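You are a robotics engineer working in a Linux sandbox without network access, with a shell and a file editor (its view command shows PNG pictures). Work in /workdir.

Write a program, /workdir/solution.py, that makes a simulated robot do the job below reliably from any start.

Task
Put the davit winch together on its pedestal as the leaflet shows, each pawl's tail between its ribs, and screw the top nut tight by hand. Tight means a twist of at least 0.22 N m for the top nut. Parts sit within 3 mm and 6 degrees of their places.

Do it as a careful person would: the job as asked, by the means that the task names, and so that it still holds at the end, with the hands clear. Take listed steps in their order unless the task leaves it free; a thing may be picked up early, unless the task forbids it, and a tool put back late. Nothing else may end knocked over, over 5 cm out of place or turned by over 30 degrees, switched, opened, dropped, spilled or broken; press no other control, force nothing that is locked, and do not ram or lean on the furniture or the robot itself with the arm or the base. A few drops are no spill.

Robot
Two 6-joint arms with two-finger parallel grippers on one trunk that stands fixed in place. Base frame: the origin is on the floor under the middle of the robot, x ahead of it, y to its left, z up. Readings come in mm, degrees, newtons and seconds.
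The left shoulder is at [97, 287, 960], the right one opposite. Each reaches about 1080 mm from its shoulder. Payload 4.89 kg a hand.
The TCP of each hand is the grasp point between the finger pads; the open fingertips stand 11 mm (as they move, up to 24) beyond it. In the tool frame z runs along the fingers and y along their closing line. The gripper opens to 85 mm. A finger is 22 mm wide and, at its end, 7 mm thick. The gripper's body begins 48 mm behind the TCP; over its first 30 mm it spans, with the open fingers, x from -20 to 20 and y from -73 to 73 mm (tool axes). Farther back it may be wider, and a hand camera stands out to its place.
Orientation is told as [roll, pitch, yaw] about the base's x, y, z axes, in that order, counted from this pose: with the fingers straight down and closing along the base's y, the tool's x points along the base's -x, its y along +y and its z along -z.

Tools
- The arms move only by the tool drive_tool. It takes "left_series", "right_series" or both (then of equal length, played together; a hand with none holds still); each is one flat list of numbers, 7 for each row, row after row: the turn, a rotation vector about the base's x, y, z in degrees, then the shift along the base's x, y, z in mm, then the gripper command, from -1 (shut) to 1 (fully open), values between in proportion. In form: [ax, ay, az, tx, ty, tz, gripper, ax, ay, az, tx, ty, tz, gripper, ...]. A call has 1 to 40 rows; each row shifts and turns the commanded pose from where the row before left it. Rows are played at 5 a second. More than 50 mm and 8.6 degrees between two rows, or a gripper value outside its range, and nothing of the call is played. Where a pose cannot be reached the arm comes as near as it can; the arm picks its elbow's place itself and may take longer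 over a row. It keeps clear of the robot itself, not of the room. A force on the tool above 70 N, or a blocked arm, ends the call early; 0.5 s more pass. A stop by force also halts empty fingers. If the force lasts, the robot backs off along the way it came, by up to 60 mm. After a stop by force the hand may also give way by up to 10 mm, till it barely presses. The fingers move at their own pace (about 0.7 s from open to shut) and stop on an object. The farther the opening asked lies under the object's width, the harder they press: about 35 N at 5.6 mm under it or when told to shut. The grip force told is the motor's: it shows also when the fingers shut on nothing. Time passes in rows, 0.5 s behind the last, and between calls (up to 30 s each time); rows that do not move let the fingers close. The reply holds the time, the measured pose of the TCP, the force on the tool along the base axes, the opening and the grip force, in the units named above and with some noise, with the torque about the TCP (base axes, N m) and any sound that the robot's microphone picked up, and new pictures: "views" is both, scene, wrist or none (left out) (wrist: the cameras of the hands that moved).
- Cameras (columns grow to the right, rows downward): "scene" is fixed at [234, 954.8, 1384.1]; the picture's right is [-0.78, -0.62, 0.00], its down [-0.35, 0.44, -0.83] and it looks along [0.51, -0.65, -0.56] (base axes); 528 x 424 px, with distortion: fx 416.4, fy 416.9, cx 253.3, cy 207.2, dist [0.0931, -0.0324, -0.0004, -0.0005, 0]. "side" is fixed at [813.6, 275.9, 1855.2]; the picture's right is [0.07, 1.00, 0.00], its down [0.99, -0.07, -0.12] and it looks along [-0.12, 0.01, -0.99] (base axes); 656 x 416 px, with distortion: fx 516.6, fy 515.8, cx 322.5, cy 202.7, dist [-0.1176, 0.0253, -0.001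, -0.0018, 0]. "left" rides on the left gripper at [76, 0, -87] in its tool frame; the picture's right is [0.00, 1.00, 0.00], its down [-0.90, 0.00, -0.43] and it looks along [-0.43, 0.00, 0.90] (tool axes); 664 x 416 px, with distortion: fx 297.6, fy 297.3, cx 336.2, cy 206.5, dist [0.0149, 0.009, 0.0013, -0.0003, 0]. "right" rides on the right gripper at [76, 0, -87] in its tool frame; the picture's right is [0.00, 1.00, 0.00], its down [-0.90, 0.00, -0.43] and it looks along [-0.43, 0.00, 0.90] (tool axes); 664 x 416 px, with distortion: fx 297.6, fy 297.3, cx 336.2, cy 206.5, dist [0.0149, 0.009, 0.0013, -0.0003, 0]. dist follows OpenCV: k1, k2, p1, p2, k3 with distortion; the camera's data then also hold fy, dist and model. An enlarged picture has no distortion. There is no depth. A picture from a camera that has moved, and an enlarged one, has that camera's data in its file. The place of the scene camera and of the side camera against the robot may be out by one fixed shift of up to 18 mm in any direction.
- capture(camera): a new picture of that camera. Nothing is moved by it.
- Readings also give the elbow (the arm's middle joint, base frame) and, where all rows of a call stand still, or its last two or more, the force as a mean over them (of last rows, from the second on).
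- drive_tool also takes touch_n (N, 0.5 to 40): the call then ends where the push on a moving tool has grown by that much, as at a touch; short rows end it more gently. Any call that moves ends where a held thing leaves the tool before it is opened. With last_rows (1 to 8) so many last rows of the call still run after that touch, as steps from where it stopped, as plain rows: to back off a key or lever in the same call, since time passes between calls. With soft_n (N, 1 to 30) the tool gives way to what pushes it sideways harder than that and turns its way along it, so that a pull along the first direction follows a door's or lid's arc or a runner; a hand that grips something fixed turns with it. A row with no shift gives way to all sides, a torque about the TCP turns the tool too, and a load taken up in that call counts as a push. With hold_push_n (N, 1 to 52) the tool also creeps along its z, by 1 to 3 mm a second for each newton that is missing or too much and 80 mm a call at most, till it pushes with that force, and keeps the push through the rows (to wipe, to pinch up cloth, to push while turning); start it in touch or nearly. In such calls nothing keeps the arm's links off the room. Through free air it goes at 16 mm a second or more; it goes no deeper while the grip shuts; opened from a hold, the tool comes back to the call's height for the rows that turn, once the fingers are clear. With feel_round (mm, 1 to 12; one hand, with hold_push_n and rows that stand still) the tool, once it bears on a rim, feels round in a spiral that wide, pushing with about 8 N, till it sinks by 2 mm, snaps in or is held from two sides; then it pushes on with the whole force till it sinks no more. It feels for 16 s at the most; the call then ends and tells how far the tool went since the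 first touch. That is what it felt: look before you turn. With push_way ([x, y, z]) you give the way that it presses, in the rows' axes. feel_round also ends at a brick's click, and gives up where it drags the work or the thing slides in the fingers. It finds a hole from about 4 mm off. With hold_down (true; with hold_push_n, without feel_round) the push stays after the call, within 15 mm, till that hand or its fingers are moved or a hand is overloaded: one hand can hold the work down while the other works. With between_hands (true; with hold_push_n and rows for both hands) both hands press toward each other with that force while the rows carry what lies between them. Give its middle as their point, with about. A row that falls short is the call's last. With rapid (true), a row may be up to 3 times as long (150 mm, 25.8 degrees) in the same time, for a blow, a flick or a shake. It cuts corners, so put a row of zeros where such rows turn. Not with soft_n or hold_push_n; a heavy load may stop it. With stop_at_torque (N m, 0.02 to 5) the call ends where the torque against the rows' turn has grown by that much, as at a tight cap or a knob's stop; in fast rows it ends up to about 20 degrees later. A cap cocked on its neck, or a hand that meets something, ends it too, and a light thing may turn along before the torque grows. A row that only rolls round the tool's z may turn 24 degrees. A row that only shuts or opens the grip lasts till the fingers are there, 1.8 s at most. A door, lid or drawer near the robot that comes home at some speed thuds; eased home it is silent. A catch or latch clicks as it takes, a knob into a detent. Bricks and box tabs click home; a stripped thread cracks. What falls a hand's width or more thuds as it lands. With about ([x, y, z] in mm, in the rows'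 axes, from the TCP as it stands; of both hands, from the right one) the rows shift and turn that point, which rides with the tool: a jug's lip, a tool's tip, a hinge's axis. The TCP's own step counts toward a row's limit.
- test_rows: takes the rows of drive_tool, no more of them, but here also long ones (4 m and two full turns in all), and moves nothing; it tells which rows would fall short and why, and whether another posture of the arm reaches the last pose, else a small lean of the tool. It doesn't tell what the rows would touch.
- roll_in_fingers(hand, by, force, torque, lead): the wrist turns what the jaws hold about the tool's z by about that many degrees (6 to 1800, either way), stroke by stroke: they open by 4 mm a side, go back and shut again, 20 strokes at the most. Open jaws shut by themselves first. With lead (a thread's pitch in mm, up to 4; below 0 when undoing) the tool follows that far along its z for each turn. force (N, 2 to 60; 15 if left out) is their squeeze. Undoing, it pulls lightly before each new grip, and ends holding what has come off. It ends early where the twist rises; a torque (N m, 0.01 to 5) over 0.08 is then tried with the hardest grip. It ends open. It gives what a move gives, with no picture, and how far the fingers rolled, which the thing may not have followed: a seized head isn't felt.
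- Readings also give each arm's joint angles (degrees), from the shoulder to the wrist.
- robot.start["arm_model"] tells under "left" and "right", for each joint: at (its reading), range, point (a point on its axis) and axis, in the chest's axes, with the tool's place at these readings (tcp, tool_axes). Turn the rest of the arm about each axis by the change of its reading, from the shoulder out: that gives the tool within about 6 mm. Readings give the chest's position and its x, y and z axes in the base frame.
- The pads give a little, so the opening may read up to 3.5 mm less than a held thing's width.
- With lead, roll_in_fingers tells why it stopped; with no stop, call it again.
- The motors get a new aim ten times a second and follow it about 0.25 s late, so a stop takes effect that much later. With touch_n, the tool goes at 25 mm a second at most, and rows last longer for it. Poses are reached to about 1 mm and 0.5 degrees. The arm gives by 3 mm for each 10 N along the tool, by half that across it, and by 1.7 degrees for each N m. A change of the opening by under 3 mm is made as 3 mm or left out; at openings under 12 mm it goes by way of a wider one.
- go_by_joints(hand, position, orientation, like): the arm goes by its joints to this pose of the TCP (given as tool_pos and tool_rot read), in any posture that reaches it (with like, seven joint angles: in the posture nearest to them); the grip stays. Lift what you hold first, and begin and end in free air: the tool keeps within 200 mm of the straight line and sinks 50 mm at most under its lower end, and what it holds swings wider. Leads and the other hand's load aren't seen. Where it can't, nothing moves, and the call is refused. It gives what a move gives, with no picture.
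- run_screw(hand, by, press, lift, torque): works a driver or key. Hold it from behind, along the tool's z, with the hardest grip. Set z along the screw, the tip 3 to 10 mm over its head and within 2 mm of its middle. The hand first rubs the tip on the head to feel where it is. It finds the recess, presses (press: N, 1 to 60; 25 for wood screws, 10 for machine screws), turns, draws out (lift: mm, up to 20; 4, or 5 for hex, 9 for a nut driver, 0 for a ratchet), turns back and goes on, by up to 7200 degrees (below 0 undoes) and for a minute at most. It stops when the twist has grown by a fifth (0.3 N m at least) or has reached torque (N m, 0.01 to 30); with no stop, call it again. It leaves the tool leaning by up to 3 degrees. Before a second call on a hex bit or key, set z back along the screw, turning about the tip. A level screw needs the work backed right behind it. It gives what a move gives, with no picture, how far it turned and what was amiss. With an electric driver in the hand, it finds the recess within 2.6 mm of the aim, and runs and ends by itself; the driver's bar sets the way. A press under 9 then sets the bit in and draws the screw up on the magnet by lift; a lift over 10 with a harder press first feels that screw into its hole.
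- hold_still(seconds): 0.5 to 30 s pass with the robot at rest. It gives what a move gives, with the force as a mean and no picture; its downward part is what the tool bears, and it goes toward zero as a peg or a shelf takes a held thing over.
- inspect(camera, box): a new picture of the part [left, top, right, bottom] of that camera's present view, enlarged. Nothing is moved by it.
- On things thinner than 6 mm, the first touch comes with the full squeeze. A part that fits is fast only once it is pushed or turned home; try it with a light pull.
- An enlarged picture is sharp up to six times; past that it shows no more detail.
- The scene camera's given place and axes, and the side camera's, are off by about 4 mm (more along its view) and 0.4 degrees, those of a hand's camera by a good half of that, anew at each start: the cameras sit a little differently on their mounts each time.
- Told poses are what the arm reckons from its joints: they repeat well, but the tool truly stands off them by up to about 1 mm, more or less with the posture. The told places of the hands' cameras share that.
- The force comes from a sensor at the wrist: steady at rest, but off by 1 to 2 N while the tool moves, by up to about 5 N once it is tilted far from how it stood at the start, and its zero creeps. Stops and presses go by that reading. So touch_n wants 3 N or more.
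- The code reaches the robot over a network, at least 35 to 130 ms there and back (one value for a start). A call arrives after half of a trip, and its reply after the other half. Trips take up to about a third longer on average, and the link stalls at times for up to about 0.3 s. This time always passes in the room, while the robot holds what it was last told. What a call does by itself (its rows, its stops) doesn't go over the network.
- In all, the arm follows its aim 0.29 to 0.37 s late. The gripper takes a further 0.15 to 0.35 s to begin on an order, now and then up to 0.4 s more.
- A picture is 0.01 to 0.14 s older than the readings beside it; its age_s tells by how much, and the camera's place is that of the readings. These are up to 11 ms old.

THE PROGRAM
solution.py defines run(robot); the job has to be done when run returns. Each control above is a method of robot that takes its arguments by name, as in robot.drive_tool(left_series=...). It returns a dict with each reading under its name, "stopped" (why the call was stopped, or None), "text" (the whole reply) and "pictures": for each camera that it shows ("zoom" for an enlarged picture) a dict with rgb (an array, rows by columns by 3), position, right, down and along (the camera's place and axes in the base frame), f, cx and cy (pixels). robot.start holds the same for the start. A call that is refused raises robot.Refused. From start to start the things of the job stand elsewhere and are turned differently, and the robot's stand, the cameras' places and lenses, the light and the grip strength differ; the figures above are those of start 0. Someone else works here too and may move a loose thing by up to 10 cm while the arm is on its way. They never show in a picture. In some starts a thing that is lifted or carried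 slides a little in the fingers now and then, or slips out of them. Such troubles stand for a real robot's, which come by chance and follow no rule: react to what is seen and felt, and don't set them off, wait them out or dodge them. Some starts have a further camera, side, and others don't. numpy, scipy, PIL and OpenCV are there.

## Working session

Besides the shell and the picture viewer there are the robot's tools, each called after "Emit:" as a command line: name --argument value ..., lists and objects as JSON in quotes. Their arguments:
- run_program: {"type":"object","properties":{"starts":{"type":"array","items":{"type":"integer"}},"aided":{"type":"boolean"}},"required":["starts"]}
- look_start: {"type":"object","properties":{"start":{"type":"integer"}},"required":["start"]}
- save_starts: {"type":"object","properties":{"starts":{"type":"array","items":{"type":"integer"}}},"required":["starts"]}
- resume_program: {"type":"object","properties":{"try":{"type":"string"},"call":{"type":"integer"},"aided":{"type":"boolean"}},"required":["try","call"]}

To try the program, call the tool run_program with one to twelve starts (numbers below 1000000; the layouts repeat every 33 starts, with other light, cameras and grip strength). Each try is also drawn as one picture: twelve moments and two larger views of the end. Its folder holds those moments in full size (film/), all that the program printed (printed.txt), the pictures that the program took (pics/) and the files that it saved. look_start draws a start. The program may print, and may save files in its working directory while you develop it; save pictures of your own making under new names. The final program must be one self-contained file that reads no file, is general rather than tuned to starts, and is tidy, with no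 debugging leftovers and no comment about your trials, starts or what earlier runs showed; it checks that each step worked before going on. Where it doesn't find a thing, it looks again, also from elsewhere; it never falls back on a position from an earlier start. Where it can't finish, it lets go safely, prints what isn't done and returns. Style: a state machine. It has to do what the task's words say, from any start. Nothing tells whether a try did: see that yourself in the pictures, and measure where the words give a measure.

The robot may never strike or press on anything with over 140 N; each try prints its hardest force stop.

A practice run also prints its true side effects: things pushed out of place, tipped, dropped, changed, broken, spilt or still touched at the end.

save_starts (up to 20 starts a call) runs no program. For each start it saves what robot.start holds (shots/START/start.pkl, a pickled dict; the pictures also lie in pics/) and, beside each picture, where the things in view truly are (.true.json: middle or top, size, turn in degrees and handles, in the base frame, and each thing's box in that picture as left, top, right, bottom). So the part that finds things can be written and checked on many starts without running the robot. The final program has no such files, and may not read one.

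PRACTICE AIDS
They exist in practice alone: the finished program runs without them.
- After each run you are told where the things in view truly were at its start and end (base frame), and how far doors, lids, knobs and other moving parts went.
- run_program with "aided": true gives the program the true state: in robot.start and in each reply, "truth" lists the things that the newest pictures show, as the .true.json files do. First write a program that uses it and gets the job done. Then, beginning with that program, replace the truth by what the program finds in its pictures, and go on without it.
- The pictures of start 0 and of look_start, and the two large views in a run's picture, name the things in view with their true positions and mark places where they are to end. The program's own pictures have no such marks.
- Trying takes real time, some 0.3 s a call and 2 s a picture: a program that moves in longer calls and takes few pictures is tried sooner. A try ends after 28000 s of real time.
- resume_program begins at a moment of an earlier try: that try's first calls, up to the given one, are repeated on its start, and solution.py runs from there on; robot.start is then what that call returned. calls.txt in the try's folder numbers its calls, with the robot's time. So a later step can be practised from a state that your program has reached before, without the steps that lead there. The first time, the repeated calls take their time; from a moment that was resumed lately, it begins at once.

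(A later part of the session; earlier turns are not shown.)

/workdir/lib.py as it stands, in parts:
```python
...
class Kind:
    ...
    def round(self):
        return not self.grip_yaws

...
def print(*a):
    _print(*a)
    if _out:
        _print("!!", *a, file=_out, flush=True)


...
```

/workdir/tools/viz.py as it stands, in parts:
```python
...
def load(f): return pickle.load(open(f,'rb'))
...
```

Emit:
run_program --starts '[126,128,129,130,119,127]'

```text
start 126: the program ran to its end; ended at 1073 s after 472 calls; force stops 1, the hardest at 70 N; side effects: none; picture: runs/040_start126/film.png
truly, at the start (base frame, mm): winch pedestal middle [790.0, -86.0, 794.0], turned -83.0 degrees; gear bush middle [710.0, -245.0, 742.0], turned -90.0 degrees; winch gear middle [770.0, -245.0, 740.0], turned -90.0 degrees; winch pawl middle [710.0, -357.0, 740.0], turned -90.0 degrees; roller bearing middle [845.0, -250.0, 744.0], turned -90.0 degrees; thrust washer middle [923.0, -250.0, 743.0], turned -90.0 degrees; gear bush middle [694.0, -308.0, 742.0], turned -90.0 degrees; winch gear middle [770.0, -310.0, 740.0], turned -90.0 degrees; winch pawl middle [710.0, -427.0, 740.0], turned -90.0 degrees; roller bearing middle [845.0, -325.0, 744.0], turned -90.0 degrees; thrust washer middle [923.0, -330.0, 743.0], turned -90.0 degrees; bearing spacer middle [775.0, -377.0, 742.0], turned -90.0 degrees; winch drum middle [915.0, 235.0, 780.0], turned 159.0 degrees; lower jaw middle [905.0, 80.0, 745.0], turned -90.0 degrees; stripper ring middle [686.0, 96.0, 738.0], turned -160.0 degrees; upper jaw middle [732.0, 236.0, 742.0], turned -76.0 degrees
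truly, at the end (base frame, mm): winch pedestal middle [790.0, -86.0, 794.0], turned -83.0 degrees; gear bush middle [786.0, -51.0, 755.0], turned -79.0 degrees; winch gear middle [794.0, -119.0, 754.0], turned 150.0 degrees; winch pawl middle [752.0, -91.0, 753.0], turned 98.0 degrees; roller bearing middle [790.0, -86.0, 817.0], turned -88.0 degrees; thrust washer middle [790.0, -86.0, 769.0], turned -98.0 degrees; gear bush middle [795.0, -119.0, 755.0], turned 165.0 degrees; winch gear middle [785.0, -51.0, 754.0], turned 135.0 degrees; winch pawl middle [828.0, -80.0, 753.0], turned -82.0 degrees; roller bearing middle [790.0, -85.0, 781.0], turned -73.0 degrees; thrust washer middle [790.0, -85.0, 844.0], turned -75.0 degrees; bearing spacer middle [790.0, -86.0, 799.0], turned -74.0 degrees; winch drum middle [790.0, -86.0, 795.0], turned 133.0 degrees; lower jaw middle [790.0, -86.0, 825.0], turned -113.0 degrees; stripper ring middle [790.0, -86.0, 831.0], turned 172.0 degrees; upper jaw middle [790.0, -86.0, 837.0], turned -99.0 degrees
APPROACH: two pictures of the gear disagree
INSPECT: the gear isn't where it was
APPROACH: two pictures of the bearing disagree
GRASP: the right arm was stopped: stopped in row 4 (right hand): the held thing left the tool; the commanded pose is now the measured one
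GRASP: the washer isn't in the fingers
The top nut bears a twist of 0.44 N m.
The winch is together and its top nut is tight.
real time 1484 cpu 98

start 128: the program ran to its end; ended at 908 s after 417 calls; force stops 0; side effects: none; picture: runs/040_start128/film.png
truly, at the start (base frame, mm): winch pedestal middle [777.0, -124.0, 794.0], turned -91.0 degrees; gear bush middle [660.0, -295.0, 742.0], turned -90.0 degrees; winch gear middle [730.0, -259.0, 738.0], turned -167.0 degrees; winch pawl middle [660.0, -407.0, 740.0], turned -90.0 degrees; roller bearing middle [795.0, -300.0, 744.0], turned -90.0 degrees; thrust washer middle [873.0, -300.0, 743.0], turned -90.0 degrees; gear bush middle [660.0, -345.0, 742.0], turned -90.0 degrees; winch gear middle [624.0, -433.0, 738.0], turned 88.0 degrees; winch pawl middle [660.0, -477.0, 740.0], turned -90.0 degrees; roller bearing middle [795.0, -375.0, 744.0], turned -90.0 degrees; thrust washer middle [873.0, -380.0, 743.0], turned -90.0 degrees; bearing spacer middle [725.0, -427.0, 742.0], turned -90.0 degrees; winch drum middle [899.0, 212.0, 778.0], turned -134.0 degrees; lower jaw middle [882.0, 67.0, 742.0], turned 82.0 degrees; stripper ring middle [651.0, 54.0, 740.0], turned 21.0 degrees; upper jaw middle [673.0, 210.0, 741.0], turned 60.0 degrees
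truly, at the end (base frame, mm): winch pedestal middle [778.0, -124.0, 794.0], turned -91.0 degrees; gear bush middle [777.0, -158.0, 755.0], turned 129.0 degrees; winch gear middle [778.0, -89.0, 754.0], turned 14.0 degrees; winch pawl middle [816.0, -124.0, 753.0], turned -90.0 degrees; roller bearing middle [777.0, -124.0, 781.0], turned -80.0 degrees; thrust washer middle [778.0, -124.0, 844.0], turned -88.0 degrees; gear bush middle [778.0, -90.0, 755.0], turned -61.0 degrees; winch gear middle [777.0, -158.0, 754.0], turned -8.0 degrees; winch pawl middle [739.0, -125.0, 753.0], turned 90.0 degrees; roller bearing middle [777.0, -124.0, 817.0], turned -80.0 degrees; thrust washer middle [777.0, -125.0, 769.0], turned -59.0 degrees; bearing spacer middle [777.0, -124.0, 799.0], turned -93.0 degrees; winch drum middle [777.0, -125.0, 795.0], turned -170.0 degrees; lower jaw middle [777.0, -125.0, 825.0], turned 83.0 degrees; stripper ring middle [777.0, -124.0, 831.0], turned -1.0 degrees; upper jaw middle [776.0, -124.0, 837.0], turned -11.0 degrees
The top nut bears a twist of 0.43 N m.
The winch is together and its top nut is tight.
real time 1305 cpu 68

start 129: the program ran to its end; ended at 975 s after 429 calls; force stops 0; side effects: none; picture: runs/040_start129/film.png
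truly, at the start (base frame, mm): winch pedestal middle [756.0, 69.0, 794.0], turned -97.0 degrees; gear bush middle [636.0, -113.0, 742.0], turned -5.0 degrees; winch gear middle [720.0, -95.0, 740.0], turned -90.0 degrees; winch pawl middle [660.0, -207.0, 740.0], turned -90.0 degrees; roller bearing middle [795.0, -100.0, 744.0], turned -90.0 degrees; thrust washer middle [873.0, -100.0, 743.0], turned -90.0 degrees; gear bush middle [660.0, -145.0, 742.0], turned -90.0 degrees; winch gear middle [720.0, -160.0, 740.0], turned -90.0 degrees; winch pawl middle [660.0, -277.0, 740.0], turned -90.0 degrees; roller bearing middle [795.0, -175.0, 744.0], turned -90.0 degrees; thrust washer middle [873.0, -180.0, 743.0], turned -90.0 degrees; bearing spacer middle [725.0, -227.0, 742.0], turned -90.0 degrees; winch drum middle [896.0, 423.0, 778.0], turned -138.0 degrees; lower jaw middle [855.0, 230.0, 745.0], turned -90.0 degrees; stripper ring middle [643.0, 272.0, 740.0], turned -82.0 degrees; upper jaw middle [683.0, 400.0, 742.0], turned 20.0 degrees
truly, at the end (base frame, mm): winch pedestal middle [756.0, 69.0, 794.0], turned -97.0 degrees; gear bush middle [760.0, 103.0, 755.0], turned -177.0 degrees; winch gear middle [761.0, 102.0, 754.0], turned -74.0 degrees; winch pawl middle [795.0, 65.0, 753.0], turned -97.0 degrees; roller bearing middle [756.0, 69.0, 781.0], turned -86.0 degrees; thrust washer middle [756.0, 69.0, 843.0], turned -80.0 degrees; gear bush middle [753.0, 35.0, 755.0], turned -68.0 degrees; winch gear middle [753.0, 34.0, 754.0], turned -46.0 degrees; winch pawl middle [719.0, 73.0, 753.0], turned 84.0 degrees; roller bearing middle [756.0, 69.0, 817.0], turned -83.0 degrees; thrust washer middle [757.0, 69.0, 769.0], turned -59.0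 degrees; bearing spacer middle [756.0, 69.0, 799.0], turned -71.0 degrees; winch drum middle [757.0, 69.0, 795.0], turned -164.0 degrees; lower jaw middle [757.0, 69.0, 825.0], turned -107.0 degrees; stripper ring middle [757.0, 69.0, 831.0], turned -106.0 degrees; upper jaw middle [757.0, 69.0, 837.0], turned -12.0 degrees
The top nut bears a twist of 0.51 N m.
The winch is together and its top nut is tight.
real time 1415 cpu 76

start 130: the program ran to its end; ended at 1035 s after 448 calls; force stops 0; side effects: none; picture: runs/040_start130/film.png
truly, at the start (base frame, mm): winch pedestal middle [797.0, 37.0, 794.0], turned -90.0 degrees; gear bush middle [670.0, -66.0, 742.0], turned 65.0 degrees; winch gear middle [720.0, -95.0, 740.0], turned -90.0 degrees; winch pawl middle [660.0, -207.0, 740.0], turned -90.0 degrees; roller bearing middle [619.0, -273.0, 741.0], turned -88.0 degrees; thrust washer middle [873.0, -100.0, 743.0], turned -90.0 degrees; gear bush middle [660.0, -145.0, 742.0], turned -90.0 degrees; winch gear middle [625.0, -69.0, 738.0], turned -28.0 degrees; winch pawl middle [660.0, -277.0, 740.0], turned -90.0 degrees; roller bearing middle [795.0, -175.0, 744.0], turned -90.0 degrees; thrust washer middle [873.0, -180.0, 743.0], turned -90.0 degrees; bearing spacer middle [725.0, -227.0, 742.0], turned -90.0 degrees; winch drum middle [856.0, 379.0, 780.0], turned 82.0 degrees; lower jaw middle [855.0, 230.0, 745.0], turned -90.0 degrees; stripper ring middle [623.0, 195.0, 734.0], turned 150.0 degrees; upper jaw middle [677.0, 398.0, 743.0], turned 73.0 degrees
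truly, at the end (base frame, mm): winch pedestal middle [797.0, 37.0, 794.0], turned -90.0 degrees; gear bush middle [798.0, 71.0, 755.0], turned 108.0 degrees; winch gear middle [797.0, 2.0, 754.0], turned 98.0 degrees; winch pawl middle [759.0, 36.0, 753.0], turned 91.0 degrees; roller bearing middle [797.0, 36.0, 817.0], turned -69.0 degrees; thrust washer middle [797.0, 37.0, 769.0], turned -50.0 degrees; gear bush middle [797.0, 2.0, 755.0], turned -160.0 degrees; winch gear middle [799.0, 71.0, 754.0], turned 76.0 degrees; winch pawl middle [836.0, 37.0, 753.0], turned -90.0 degrees; roller bearing middle [797.0, 36.0, 781.0], turned -87.0 degrees; thrust washer middle [798.0, 37.0, 843.0], turned -81.0 degrees; bearing spacer middle [797.0, 37.0, 799.0], turned -48.0 degrees; winch drum middle [797.0, 36.0, 795.0], turned 48.0 degrees; lower jaw middle [798.0, 36.0, 825.0], turned -110.0 degrees; stripper ring middle [797.0, 36.0, 831.0], turned 138.0 degrees; upper jaw middle [797.0, 36.0, 837.0], turned 37.0 degrees
The top nut bears a twist of 0.48 N m.
The winch is together and its top nut is tight.
real time 1469 cpu 88

start 119: the program ran to its end; ended at 929 s after 423 calls; force stops 0; side effects: none; picture: runs/040_start119/film.png
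truly, at the start (base frame, mm): winch pedestal middle [642.0, -421.0, 794.0], turned -137.0 degrees; gear bush middle [467.0, -437.0, 742.0], turned 33.0 degrees; winch gear middle [513.0, -505.0, 740.0], turned -135.0 degrees; winch pawl middle [391.0, -542.0, 740.0], turned -135.0 degrees; roller bearing middle [562.0, -562.0, 744.0], turned -135.0 degrees; thrust washer middle [618.0, -617.0, 743.0], turned -135.0 degrees; gear bush middle [435.0, -498.0, 742.0], turned -135.0 degrees; winch gear middle [467.0, -551.0, 740.0], turned -135.0 degrees; winch pawl middle [342.0, -592.0, 740.0], turned -135.0 degrees; roller bearing middle [509.0, -615.0, 744.0], turned -135.0 degrees; thrust washer middle [561.0, -674.0, 743.0], turned -135.0 degrees; bearing spacer middle [423.0, -602.0, 742.0], turned -135.0 degrees; winch drum middle [1011.0, -285.0, 777.0], turned -58.0 degrees; lower jaw middle [838.0, -371.0, 745.0], turned -135.0 degrees; stripper ring middle [813.0, -266.0, 736.0], turned 55.0 degrees; upper jaw middle [833.0, -150.0, 744.0], turned -135.0 degrees
truly, at the end (base frame, mm): winch pedestal middle [642.0, -421.0, 794.0], turned -137.0 degrees; gear bush middle [667.0, -398.0, 755.0], turned 18.0 degrees; winch gear middle [617.0, -444.0, 754.0], turned 5.0 degrees; winch pawl middle [616.0, -394.0, 753.0], turned 43.0 degrees; roller bearing middle [642.0, -421.0, 817.0], turned -118.0 degrees; thrust washer middle [642.0, -421.0, 769.0], turned -108.0 degrees; gear bush middle [617.0, -444.0, 755.0], turned 137.0 degrees; winch gear middle [667.0, -398.0, 754.0], turned 5.0 degrees; winch pawl middle [669.0, -449.0, 753.0], turned -137.0 degrees; roller bearing middle [642.0, -421.0, 781.0], turned -112.0 degrees; thrust washer middle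 [642.0, -421.0, 844.0], turned -118.0 degrees; bearing spacer middle [642.0, -421.0, 799.0], turned -156.0 degrees; winch drum middle [642.0, -421.0, 795.0], turned -78.0 degrees; lower jaw middle [642.0, -422.0, 825.0], turned -144.0 degrees; stripper ring middle [643.0, -422.0, 831.0], turned 36.0 degrees; upper jaw middle [642.0, -422.0, 837.0], turned -168.0 degrees
APPROACH: two pictures of the bush disagree
INSPECT: the bush isn't where it was
The top nut bears a twist of 0.46 N m.
The winch is together and its top nut is tight.
real time 1364 cpu 81

start 127: the program ran to its end; ended at 1025 s after 487 calls; force stops 0; side effects: none; picture: runs/040_start127/film.png
truly, at the start (base frame, mm): winch pedestal middle [733.0, 390.0, 794.0], turned -35.0 degrees; gear bush middle [746.0, 187.0, 742.0], turned -45.0 degrees; winch gear middle [788.0, 230.0, 740.0], turned -45.0 degrees; winch pawl middle [825.0, 108.0, 740.0], turned -45.0 degrees; roller bearing middle [845.0, 279.0, 744.0], turned -45.0 degrees; thrust washer middle [900.0, 334.0, 743.0], turned -45.0 degrees; gear bush middle [780.0, 129.0, 742.0], turned -166.0 degrees; winch gear middle [834.0, 184.0, 740.0], turned -45.0 degrees; winch pawl middle [875.0, 58.0, 740.0], turned -45.0 degrees; roller bearing middle [898.0, 226.0, 744.0], turned -45.0 degrees; thrust washer middle [957.0, 278.0, 743.0], turned -45.0 degrees; bearing spacer middle [885.0, 140.0, 742.0], turned -45.0 degrees; winch drum middle [614.0, 690.0, 779.0], turned -50.0 degrees; lower jaw middle [654.0, 555.0, 745.0], turned -45.0 degrees; stripper ring middle [467.0, 435.0, 739.0], turned 48.0 degrees; upper jaw middle [513.0, 588.0, 737.0], turned -180.0 degrees
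truly, at the end (base frame, mm): winch pedestal middle [733.0, 390.0, 794.0], turned -35.0 degrees; gear bush middle [761.0, 371.0, 755.0], turned -170.0 degrees; winch gear middle [706.0, 410.0, 754.0], turned 160.0 degrees; winch pawl middle [712.0, 359.0, 753.0], turned 146.0 degrees; roller bearing middle [733.0, 391.0, 781.0], turned -37.0 degrees; thrust washer middle [734.0, 390.0, 769.0], turned 12.0 degrees; gear bush middle [706.0, 409.0, 755.0], turned 85.0 degrees; winch gear middle [761.0, 371.0, 754.0], turned 168.0 degrees; winch pawl middle [755.0, 422.0, 753.0], turned -35.0 degrees; roller bearing middle [733.0, 391.0, 817.0], turned -37.0 degrees; thrust washer middle [733.0, 391.0, 843.0], turned -36.0 degrees; bearing spacer middle [734.0, 390.0, 799.0], turned -34.0 degrees; winch drum middle [733.0, 390.0, 795.0], turned -89.0 degrees; lower jaw middle [733.0, 390.0, 825.0], turned -69.0 degrees; stripper ring middle [733.0, 391.0, 831.0], turned 39.0 degrees; upper jaw middle [733.0, 390.0, 837.0], turned 154.0 degrees
GRASP: the left arm was stopped: stopped in row 4 (left hand): the held thing left the tool; the commanded pose is now the measured one
ALIGN: the left arm was stopped: stopped in row 4 (left hand): the held thing left the tool; the commanded pose is now the measured one
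The top nut bears a twist of 0.39 N m.
The top nut bears a twist of 0.39 N m.
The winch is together and its top nut is tight.
real time 1571 cpu 88
```

```bash
cd /workdir
cut -c1-330 /tmp/ev1.txt; python3 - <<'E'
import pickle
f=open('/workdir/runs/040_start126/log.pkl','rb'); i=0
while True:
    try: n,kw,r=pickle.load(f)
    except Exception: break
    if not isinstance(r,str) and r.get('stopped') and 'touch' not in r['stopped'] and 'grown' not in r['stopped']: print(i,n,r['t'],r['stopped'][:250])
    i+=1
E
grep -n "^\[\|!!" runs/040_start126/trace.txt | grep -B4 -A4 "!!" | cut -c1-110 | head -90
```

```text
bush 52 median 0.86 cpu 1.4 weak: [(0.0, '03310', 59), (0.0, '0332', 60), (0.0, '0337', 67), (0.0, '037103', 59), (0.66, '0339', 46)]
gear 61 median 0.83 cpu 2.2 weak: [(0.0, '03320', 131, 'F'), (0.0, '03320', 133, 'F'), (0.0, '03320', 135, 'F'), (0.0, '03320', 137, 'F'), (0.0, '03320', 139, 'F'), (0.0, '03320', 145, 'F'), (0.0, '03577', 119), (0.0, '037112', 109, 'F'), (0.0, '037112', 117, 'F'), (0.0, '037112', 121, 'F'), (0.0, '037112', 126, 'F'), (0.0, '037
pawl 44 median 0.84 cpu 0.7 weak: []
washer 36 median 0.86 cpu 0.5 weak: []
bearing 45 median 0.81 cpu 1.0 weak: [(0.0, '037113', 206)]
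spacer 20 median 0.89 cpu 0.6 weak: []
drum 35 median 0.84 cpu 1.6 weak: [(0.0, '0338', 254, 'F'), (0.0, '0338', 268, 'F')]
lower jaw 31 median 0.96 cpu 0.4 weak: [(0.69, '037115', 507, 'F')]
stripper ring 17 median 0.83 cpu 0.4 weak: []
upper jaw 16 median 0.81 cpu 0.3 weak: []
feeder arm 17 median 0.86 cpu 0.6 weak: []
shaft 16 median 0.89 cpu 1.2 weak: []
top nut 16 median 1.03 cpu 0.5 weak: []
56 drive_tool 150.5 stopped in row 16 (right hand): the force on the tool changed by as much as was asked; the commanded pose now lies on the row's line, as far along as the tool got
73 drive_tool 186.4 stopped in row 8 (right hand): the force on the tool changed by as much as was asked; the commanded pose now lies on the row's line, as far along as the tool got
75 drive_tool 189.7 stopped in row 7 (right hand): the force on the tool changed by as much as was asked; the commanded pose now lies on the row's line, as far along as the tool got
81 drive_tool 198.6 stopped in row 7 (right hand): the force on the tool changed by as much as was asked; the commanded pose now lies on the row's line, as far along as the tool got
82 drive_tool 202.3 stopped in row 14 (right hand): the force on the tool passed its limit at 70 N (the readings are from after the stop); the commanded pose is now the measured one
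101 drive_tool 245.9 stopped in row 15 (right hand): the force on the tool changed by as much as was asked; the commanded pose now lies on the row's line, as far along as the tool got
134 drive_tool 316.0 stopped in row 15 (right hand): the force on the tool changed by as much as was asked; the commanded pose now lies on the row's line, as far along as the tool got
150 drive_tool 352.4 stopped in row 12 (right hand): the force on the tool changed by as much as was asked; the commanded pose now lies on the row's line, as far along as the tool got
169 drive_tool 406.3 stopped in row 15 (right hand): the force on the tool changed by as much as was asked; the commanded pose now lies on the row's line, as far along as the tool got
186 drive_tool 446.8 stopped in row 15 (right hand): the force on the tool changed by as much as was asked; the commanded pose now lies on the row's line, as far along as the tool got
204 drive_tool 492.8 stopped in row 31 (right hand): the force on the tool changed by as much as was asked; the commanded pose now lies on the row's line, as far along as the tool got
244 drive_tool 574.8 stopped in row 26 (right hand): the force on the tool changed by as much as was asked; the commanded pose now lies on the row's line, as far along as the tool got
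261 drive_tool 607.5 stopped in row 22 (right hand): the force on the tool changed by as much as was asked; the commanded pose now lies on the row's line, as far along as the tool got
280 drive_tool 655.0 stopped in row 16 (left hand): the force on the tool changed by as much as was asked; the commanded pose now lies on the row's line, as far along as the tool got
303 drive_tool 699.9 stopped in row 16 (left hand): the force on the tool changed by as much as was asked; the commanded pose now lies on the row's line, as far along as the tool got
341 drive_tool 792.5 stopped in row 13 (left hand): the force on the tool changed by as much as was asked; the commanded pose now lies on the row's line, as far along as the tool got
354 drive_tool 823.1 stopped in row 4 (right hand): the held thing left the tool; the commanded pose is now the measured one
381 drive_tool 880.9 stopped in row 16 (right hand): the force on the tool changed by as much as was asked; the commanded pose now lies on the row's line, as far along as the tool got
398 drive_tool 914.1 stopped in row 15 (right hand): the force on the tool changed by as much as was asked; the commanded pose now lies on the row's line, as far along as the tool got
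434 drive_tool 985.1 stopped in row 13 (right hand): the force on the tool changed by as much as was asked; the commanded pose now lies on the row's line, as far along as the tool got
459 drive_tool 1049.7 stopped in row 18 (right hand): the torque grew by the amount asked; the commanded pose is now the measured one
84:[103] t249 VERIFY gear
87:[105] t252 CHOOSE gear
88:[105] t252 INSPECT gear
90:[107] t256 APPROACH gear
93:!! APPROACH: two pictures of the gear disagree
94:[110] t261 RECOVER gear
95:[110] t261 CHOOSE gear
96:[110] t261 INSPECT gear
99:!! INSPECT: the gear isn't where it was
100:[114] t267 RECOVER gear
101:[114] t267 SEARCH gear
106:[120] t282 CHOOSE gear
107:[120] t282 INSPECT gear
--
205:[206] t496 VERIFY washer
208:[208] t499 CHOOSE bearing
209:[208] t499 INSPECT bearing
211:[210] t504 APPROACH bearing
214:!! APPROACH: two pictures of the bearing disagree
215:[213] t508 RECOVER bearing
216:[213] t508 CHOOSE bearing
217:[213] t508 INSPECT bearing
219:[215] t512 APPROACH bearing
--
374:[345] t799 CHOOSE washer
375:[345] t799 INSPECT washer
377:[348] t810 APPROACH washer
381:[351] t815 GRASP washer
385:!! GRASP: the right arm was stopped: stopped in row 4 (right hand): the held thing left the tool; the comm
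386:[354] t823 RECOVER washer
387:[355] t825 SEARCH washer
389:[357] t828 CHOOSE washer
390:[357] t828 INSPECT washer
392:[359] t831 APPROACH washer
396:[362] t838 GRASP washer
400:!! GRASP: the washer isn't in the fingers
401:[365] t846 RECOVER washer
402:[366] t848 CHOOSE washer
403:[366] t848 INSPECT washer
405:[368] t853 APPROACH washer
--
486:[434] t985 RELEASE top nut
487:[436] t989 VERIFY top nut
490:[438] t991 CHOOSE 
491:[438] t991 TIGHTEN 
498:!! The top nut bears a twist of 0.44 N m.
499:[467] t1064 REVIEW 
504:[471] t1068 FINISH 
505:!! The winch is together and its top nut is tight.
506:!! real time 1484 cpu 98
```

```bash
cd /workdir && sed -n '/^\[6[0-9]\]/,/^\[9[0-9]\]/p' runs/040_start126/trace.txt | cut -c1-170; python3 - <<'E'
import pickle,numpy as np
f=open('/workdir/runs/040_start126/log.pkl','rb'); i=0
while i<88:
    n,kw,r=pickle.load(f)
    if i>=71 and n=='drive_tool': print(i,round(r['t'],1),{k:v for k,v in kw.items() if 'series' not in k},len(kw['right_series'])//7,np.reshape(kw['right_series'],(-1,7))[:,3:6].sum(0).round(1),r['right_tool_pos'],r['right_wrist_force'],r['right_gripper_width'],(r['stopped'] or '')[:18])
    i+=1
E
cat src/d_robot.py
```

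```text
[60] t157 CHOOSE bush
[60] t157 INSPECT bush
      ((0.82 [-0.78  1.55  0.93] 0.15) (0.82 [-0.79  1.52  1.02] 0.15) (0.82 [-0.79  1.51  1.01] 0.11))
[62] t162 APPROACH bush
      right lean 20.00 cost 0.84 drop 0.00 
      ((0.82 0.95 2.04) (0.82 0.96 2.08) (0.82 0.95 2.07) (0.82 0.95 2.07) (0.71 0.95 6.73) (0.65 0.76 4.36))
      at [-126.12 -213.28    9.57] tilt 0.05
[65] t168 GRASP bush
      right lean 20.00 cost 0.71 drop 0.00 
      miss [-0.59 -0.09 -0.03  0.07 -0.07  0.24] (-0.60 0.20 -0.10) None
      width 13.20 22.60 (-0.70 0.70 0.30)
      width 13.20 (-0.20 0.40 -0.70)
[68] t176 ALIGN bush
      held 0.89 [ 0.48 -0.15 -0.96  0.19 -0.04  0.07] [0.07 0.11 0.39 0.2  0.28 3.  ]
      pedestal 0.91 [ 0.07 -0.05  0.72  0.02 -0.01  0.1 ] [ 0.34 -0.23  0.37] noise 0.82
      seat [ 0.12 -0.06  0.71  0.   -0.    0.1 ]
[71] t183 INSERT bush
      short [ 0.37  0.41 22.12] [ 0.47  0.21 18.22 -0.43  0.01  0.  ] (-0.50 0.10 1.60) stopped in row 8 (ri
      short [ 1.37  0.01 21.12] [ 0.97  0.11 18.82 -0.33  0.02  0.  ] (0.20 -0.50 1.20) stopped in row 7 (ri
      short [ 0.17  1.21 21.82] [ 0.17  1.01 17.72 -0.43  0.01  0.  ] (0.10 -0.50 0.60) stopped in row 7 (ri
      pressed [ 0.47  0.01 -0.48 -0.45  0.19 -0.03] (-4.00 -1.10 3.10) stopped in row 14 (r
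[82] t202 RELEASE bush
[84] t206 VERIFY bush
      pedestal 0.77 [-0.25 -0.14  0.38  0.1  -0.16  0.09] [-0.1  -0.23  0.06] noise 0.94
      sits 0.93 [ 0.32 -0.16 -0.05 -0.16  0.17 -4.49]
[86] t209 CHOOSE gear
[86] t209 INSPECT gear
      ((0.84 [0.51 0.87 1.32] 0.16) (0.83 [0.5  0.87 1.31] 0.15) (0.83 [0.5  0.87 1.31] 0.15))
[88] t214 APPROACH gear
      right lean 20.00 cost 1.54 drop 0.00 
      ((0.84 0.88 2.58) (0.83 0.88 2.59) (0.83 0.88 2.59))
      at [ -49.91 -214.95   10.24] tilt 0.18
[91] t220 GRASP gear
71 183.1 {} 2 [ 0.5 15.1 -1.4] [794.7, -123.5, 804.6] [0.1, -0.9, 0.5] 13.2 
72 184.2 {} 2 [ 0.3 -0.3 -8.8] [795.4, -123.6, 796.2] [0.3, 0.1, 1.1] 13.2 
73 186.4 {'touch_n': 4} 16 [  0.    0.  -23.6] [795.5, -123.8, 792.3] [-0.5, 0.1, 1.6] 13.2 stopped in row 8 (
74 187.8 {} 3 [0.8 0.2 3. ] [796.4, -124.0, 795.2] [-0.1, -0.2, 0.4] 13.2 
75 189.7 {'touch_n': 4} 15 [  0.    0.  -22.6] [796.0, -123.9, 792.9] [0.2, -0.5, 1.2] 13.2 stopped in row 7 (
76 191.1 {} 3 [-1.1  0.8  3. ] [795.7, -122.7, 796.0] [0.3, -0.5, 0.6] 13.2 
77 192.4 {} 3 [-0.5 -0.2 -0. ] [794.3, -123.3, 795.6] [0.4, -0.8, 0.6] 13.2 
78 193.8 {} 3 [0.4 0.1 0.2] [795.4, -123.6, 795.7] [-0.1, -0.4, 0.5] 13.2 
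79 195.2 {} 3 [-0.3  0.3  0.1] [794.6, -122.5, 796.4] [0.7, -0.8, 0.3] 13.2 
80 196.5 {} 3 [ 0.2 -0.4 -0.3] [795.2, -122.8, 795.9] [0.3, -0.4, 0.6] 13.2 
81 198.6 {'touch_n': 4} 16 [  0.    0.  -23.3] [795.2, -123.0, 791.8] [0.1, -0.5, 0.6] 13.2 stopped in row 7 (
82 202.3 {'touch_n': 30} 14 [  0.    0.  -32.7] [795.5, -124.0, 773.6] [-4.0, -1.1, 3.1] 12.9 stopped in row 14 
83 204.1 {} 3 [0. 0. 0.] [795.5, -123.9, 773.5] [0.7, 0.4, 3.0] 20.4 
84 205.8 {} 5 [ 0.  0. 26.] [795.2, -124.1, 798.2] [0.2, -0.2, 0.4] 20.4 
85 208.6 {} 10 [  0.5 -92.6  19.6] [796.5, -216.4, 818.1] [0.7, -0.5, 1.1] 20.4 
87 214.0 {} 20 [-37.  -98.6  20.1] [758.8, -315.3, 838.3] [-0.4, 1.0, 0.2] 20.4 
# --------------------------------------------------------------------- hands and their arms

FULL_OPENING = 85.2
PAD_HALF_WIDTH = 11.0


def fingertip(opening):
    """How far the fingertips stand beyond the TCP; they swing on 57.5 mm links."""
    return math.sqrt(57.5 ** 2 - (opening / 2 - 5.5) ** 2) - 33.0


@lru_cache(maxsize=None)
def finger_shape(opening):
    """The fingers, their linkage and the palm as boxes in the tool frame."""
    shape, half, tip = Shape(), opening / 2, fingertip(opening)
    elbow = np.array([58 + opening / 15, -64 - opening / 3.6])
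    for side in (1, -1):
        def box(x, y0, y1, z0, z1):
            shape.box((-x, side * y0, z0), (x, side * y1, z1))
        box(PAD_HALF_WIDTH, half, half + 7.5, tip - 38, tip)
        box(10, half + 7, half + 14, tip - 44, tip - 6)
        box(15, half + 1, half + 31, tip - 54, tip - 38)
        box(14, 30, elbow[0] + 6, -95, elbow[1] + 12)
        for x, a, b in ((19.5, (13, -77), (half + 7.5, tip - 44)), (14, elbow, (half + 25, tip - 48))):
            for y, z in np.linspace(a, b, 6)[:-1]:
                box(x, y - 6.5, y + 6.5, z - 6.5, z + 6.5)
    return shape.box((-15, -25, -100), (15, 25, -49)).box((-15, -41, -100), (15, 41, -62))


def cladding(boxes, gap):
    """Points all over the faces of some boxes."""
    points = []
    for low, high in boxes:
        grid = np.stack(np.meshgrid(*(np.linspace(a, b, int((b - a) / gap) + 2)
                                      for a, b in zip(low, high))), -1).reshape(-1, 3)
        points.append(grid[((grid == low) | (grid == high)).any(1)])
    return np.vstack(points).astype(np.float32)


@lru_cache(maxsize=None)
def hand_points(opening):
    """Points on the pads, and points on the rest of the hand with its camera, in the tool frame."""
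    boxes = finger_shape(opening).boxes + (
        Shape().box((-38, -38, -200), (38, 38, -100)).box((-56, -16, -122), (-30, 16, -82))
        .box((63, -13, -116), (97, 13, -81)).box((38, -6, -128), (70, 6, -100))).boxes
    front = fingertip(opening) - 10
    return (cladding([box for box in boxes if box[1][2] > front], 5.5),
            cladding([box for box in boxes if box[1][2] <= front], 14.0))


def hand_turn(yaw, lean):
    """The tool's axes for a lean about its closing line; a positive one puts the camera on top."""
    return about_z(yaw) @ about_y(lean) @ FINGERS_DOWN


def turn_between(a, b):
    """The angle between orientations, for any number of them at once."""
    return np.degrees(np.arccos(np.clip(((a * b).sum((-1, -2)) - 1) / 2, -1, 1)))


class Trouble(Exception):
    """A step that didn't work; the state machine decides what follows."""


class Arm:
    """One arm with its hand and camera: what it can reach, its moves and its pictures."""

    def __init__(self, robot, name):
        self.robot, self.name, self.reply = robot, name, robot.start
        self.opening, self.calibrated = FULL_OPENING, False
        picture = robot.start["pictures"][name]
        self.lens = View(picture)
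        self.mount = self.tool.inverse() @ self.lens.pose
        self.side = 1 if name == "left" else -1
        model = robot.start["arm_model"][name]
        chest = Pose(robot.start["chest position"], np.array(robot.start["chest axes"]).T)
        base, shoulder, _, elbow, wrist, knuckle, _ = chest @ np.array(model["point"])
        tcp, across = chest @ model["tcp"], chest.R @ model["axis"][1]
        roll_axis = chest.R @ model["axis"][5]

        def in_plane(v):
            return float(np.linalg.norm(v - (v @ across) * across))
        self.base = np.r_[base[:2], shoulder[2]]
        self.links = in_plane(elbow - shoulder), in_plane(wrist - elbow)
        self.sideways = float((tcp - base) @ across)
        self.wrist_offset = abs((tcp - knuckle) @ roll_axis)
        self.tool_length = abs((tcp - knuckle) @ self.tool.R[:, 2])

    def reading(self, key):
        return self.reply[f"{self.name}_{key}"]

    @property
    def tool(self):
        R = Rotation.from_euler("xyz", self.reading("tool_rot"), degrees=True).as_matrix()
        return Pose(self.reading("tool_pos"), R @ FINGERS_DOWN)

    @property
    def width(self):
        return self.reading("gripper_width")

    @property
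    def roll(self):
        """The wrist's roll; it grows as the hand, seen from above, turns clockwise."""
        return float(self.posture(self.tool.t, self.tool.R)[1])

    def posture(self, t, R):
        """For tool poses: the arm's spare reach, the wrist's roll, and points along its links."""
        forward = R[..., 2]
        centre = t - self.tool_length * forward
        flat = centre - self.base
        radius = np.hypot(flat[..., 0], flat[..., 1])
        swing = np.arctan2(flat[..., 1], flat[..., 0]) - np.arcsin(np.clip(self.sideways / radius, -1, 1))
        across = np.stack([-np.sin(swing), np.cos(swing), 0 * swing], -1)
        outward = unit(np.cross(forward, across))
        knuckle = centre - self.wrist_offset * outward
        wrist = knuckle - self.sideways * across
        stretch = np.linalg.norm(wrist - self.base, axis=-1)
        spare = np.minimum(sum(self.links) - stretch, stretch - 230)
        spare = np.where(np.abs((forward * across).sum(-1)) > 0.85, -100.0, spare)
        roll = np.degrees(np.arctan2((R[..., 1] * outward).sum(-1), -(R[..., 0] * outward).sum(-1)))
        forearm = wrist + 0.15 * (self.base - wrist)
        return spare, roll, np.stack([centre, knuckle, (knuckle + wrist) / 2, wrist, forearm], -2)

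    def reaches(self, t, R, spare_reach=8.0, spare_roll=10.0):
        spare, roll, _ = self.posture(t, R)
        return (spare > spare_reach) & (np.abs(roll) < 175 - spare_roll)

    def effort(self, start, t, R):
        """The turn that it takes to get from one pose to others, within the wrist's range."""
        roll = self.posture(t, R)[1] - self.posture(start.t, start.R)[1]
        return np.hypot(roll, angle_between(R[..., 2], start.R[:, 2]))

    def swing(self, a, b):
        """Poses along a straight move, turning the way round that the wrist's range allows."""
        def split(pose):
            lean = shortest_turn(-UP, pose.R[:, 2])
            upright = turn(-lean) @ pose.R @ FINGERS_DOWN
            yaw = math.degrees(math.atan2(upright[1, 0], upright[0, 0]))
            towards = math.degrees(math.atan2(*(pose.t - self.base)[1::-1]))
            expected = towards - float(self.posture(pose.t, pose.R)[1])
            return np.r_[pose.t, lean, expected + wrap(yaw - expected)]
        a, b = split(a), split(b)
        change = b - a
        rows = max(np.linalg.norm(change[:3]) / 35, (np.linalg.norm(change[3:6]) + abs(change[6])) / 8)
        return [Pose(s[:3], turn(s[3:6]) @ about_z(s[6]) @ FINGERS_DOWN)
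                for s in np.linspace(a, b, int(rows) + 2)]

    def drive(self, poses, **options):
        """Play the poses as rows; the reason for an early end, or None."""
        return self.play([after.minus(before) for before, after in zip([self.tool, *poses], poses)], **options)

    def play(self, steps, **options):
        rows = [[*step[3:], *step[:3], self.opening / FULL_OPENING * 2 - 1] for step in steps]
        for first in range(0, len(rows), 40):
            series = [round(float(value), 4) for row in rows[first:first + 40] for value in row]
            self.reply = self.robot.drive_tool(**{f"{self.name}_series": series}, **options)
            if self.reply["stopped"]:
                return self.reply["stopped"]
        return None

    def rows(self, legs):
        """Poses row by row along straight legs, each a goal and a speed."""
        poses = [self.tool]
        for goal, speed in legs:
            start, change = poses[-1], goal.minus(poses[-1])
            rows = int(max(np.linalg.norm(change[:3]) * 5 / speed, np.linalg.norm(change[3:]) / 8.4)) + 1
            poses += [start.nudged(change * (k + 1) / rows) for k in range(rows)]
        return poses[1:]

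    def move(self, *goals, speed=225):
        """Go through the goals in straight lines and come to rest at the last."""
        stopped = self.drive(self.rows((goal, speed) for goal in goals) + [goals[-1]])
        if stopped:
            raise Trouble(f"the {self.name} arm was stopped: {stopped}")

    def settle(self, goal, within, point=(0, 0, 0)):
        """Bring a point of the tool to where a goal near by has it.

        The arm ends each move a random fraction of a millimetre off and ignores smaller steps,
        so it hops up and down again until the readings are close enough.
        """
        for attempt in range(16):
            miss, aim = goal @ point - self.tool @ point, goal
            if turn_between(goal.R, self.tool.R) < 0.5:
                if math.hypot(*miss[:2]) < within + 0.015 * attempt and abs(miss[2]) < 1:
                    return
                aim = self.tool.shifted(miss * (0.6 if attempt else 1))
            self.move(*([aim.raised(4)] if miss[2] > -3 else []), aim, speed=80)

    def creep(self, *legs, touch=5.0):
        """Go along some legs until the tool touches something; True if it did."""
        return bool(self.drive(self.rows(legs), touch_n=touch))

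    def upright(self, point, roll):
        """The tool pose at a point with the fingers straight down and the wrist at a roll."""
        return Pose(point, about_z(self.posture(point, FINGERS_DOWN)[1] - roll) @ FINGERS_DOWN)

    def screw(self, roll, speed, **options):
        """Turn the upright hand to a roll of the wrist, along the thread; True if it was stopped early."""
        rows = int(abs(roll - self.roll) * 5 / speed) + 1
        angle = (self.roll - roll) / rows
        return bool(self.play([(0, 0, PITCH * angle / 360, 0, 0, angle)] * rows + [np.zeros(6)], **options))

    def set_opening(self, opening):
        if opening != self.opening:
            self.opening = opening
            self.drive([self.tool] * 3)

    def photograph(self, points, screens=()):
        """An enlarged picture that just takes in the given points."""
        camera = self.tool @ self.mount
        self.lens.pose = camera
        uv = self.lens.project(np.asarray(points, float))
        middle, size = (uv.min(0) + uv.max(0)) / 2, self.lens.size
        half = size / 2 * np.clip((np.ptp(uv, axis=0) / size).max(), 1 / 6, 1)
        middle = np.clip(middle, half, size - half)
        box = np.rint(np.r_[middle - half, middle + half]).astype(int).tolist()
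        picture = self.robot.inspect(camera=self.name, box=box)["pictures"]["zoom"]
        view = View(picture, camera, [(finger_shape(round(self.width)), self.tool), *screens])
        view.tool, view.hand = self.tool, self.name
        return view
```

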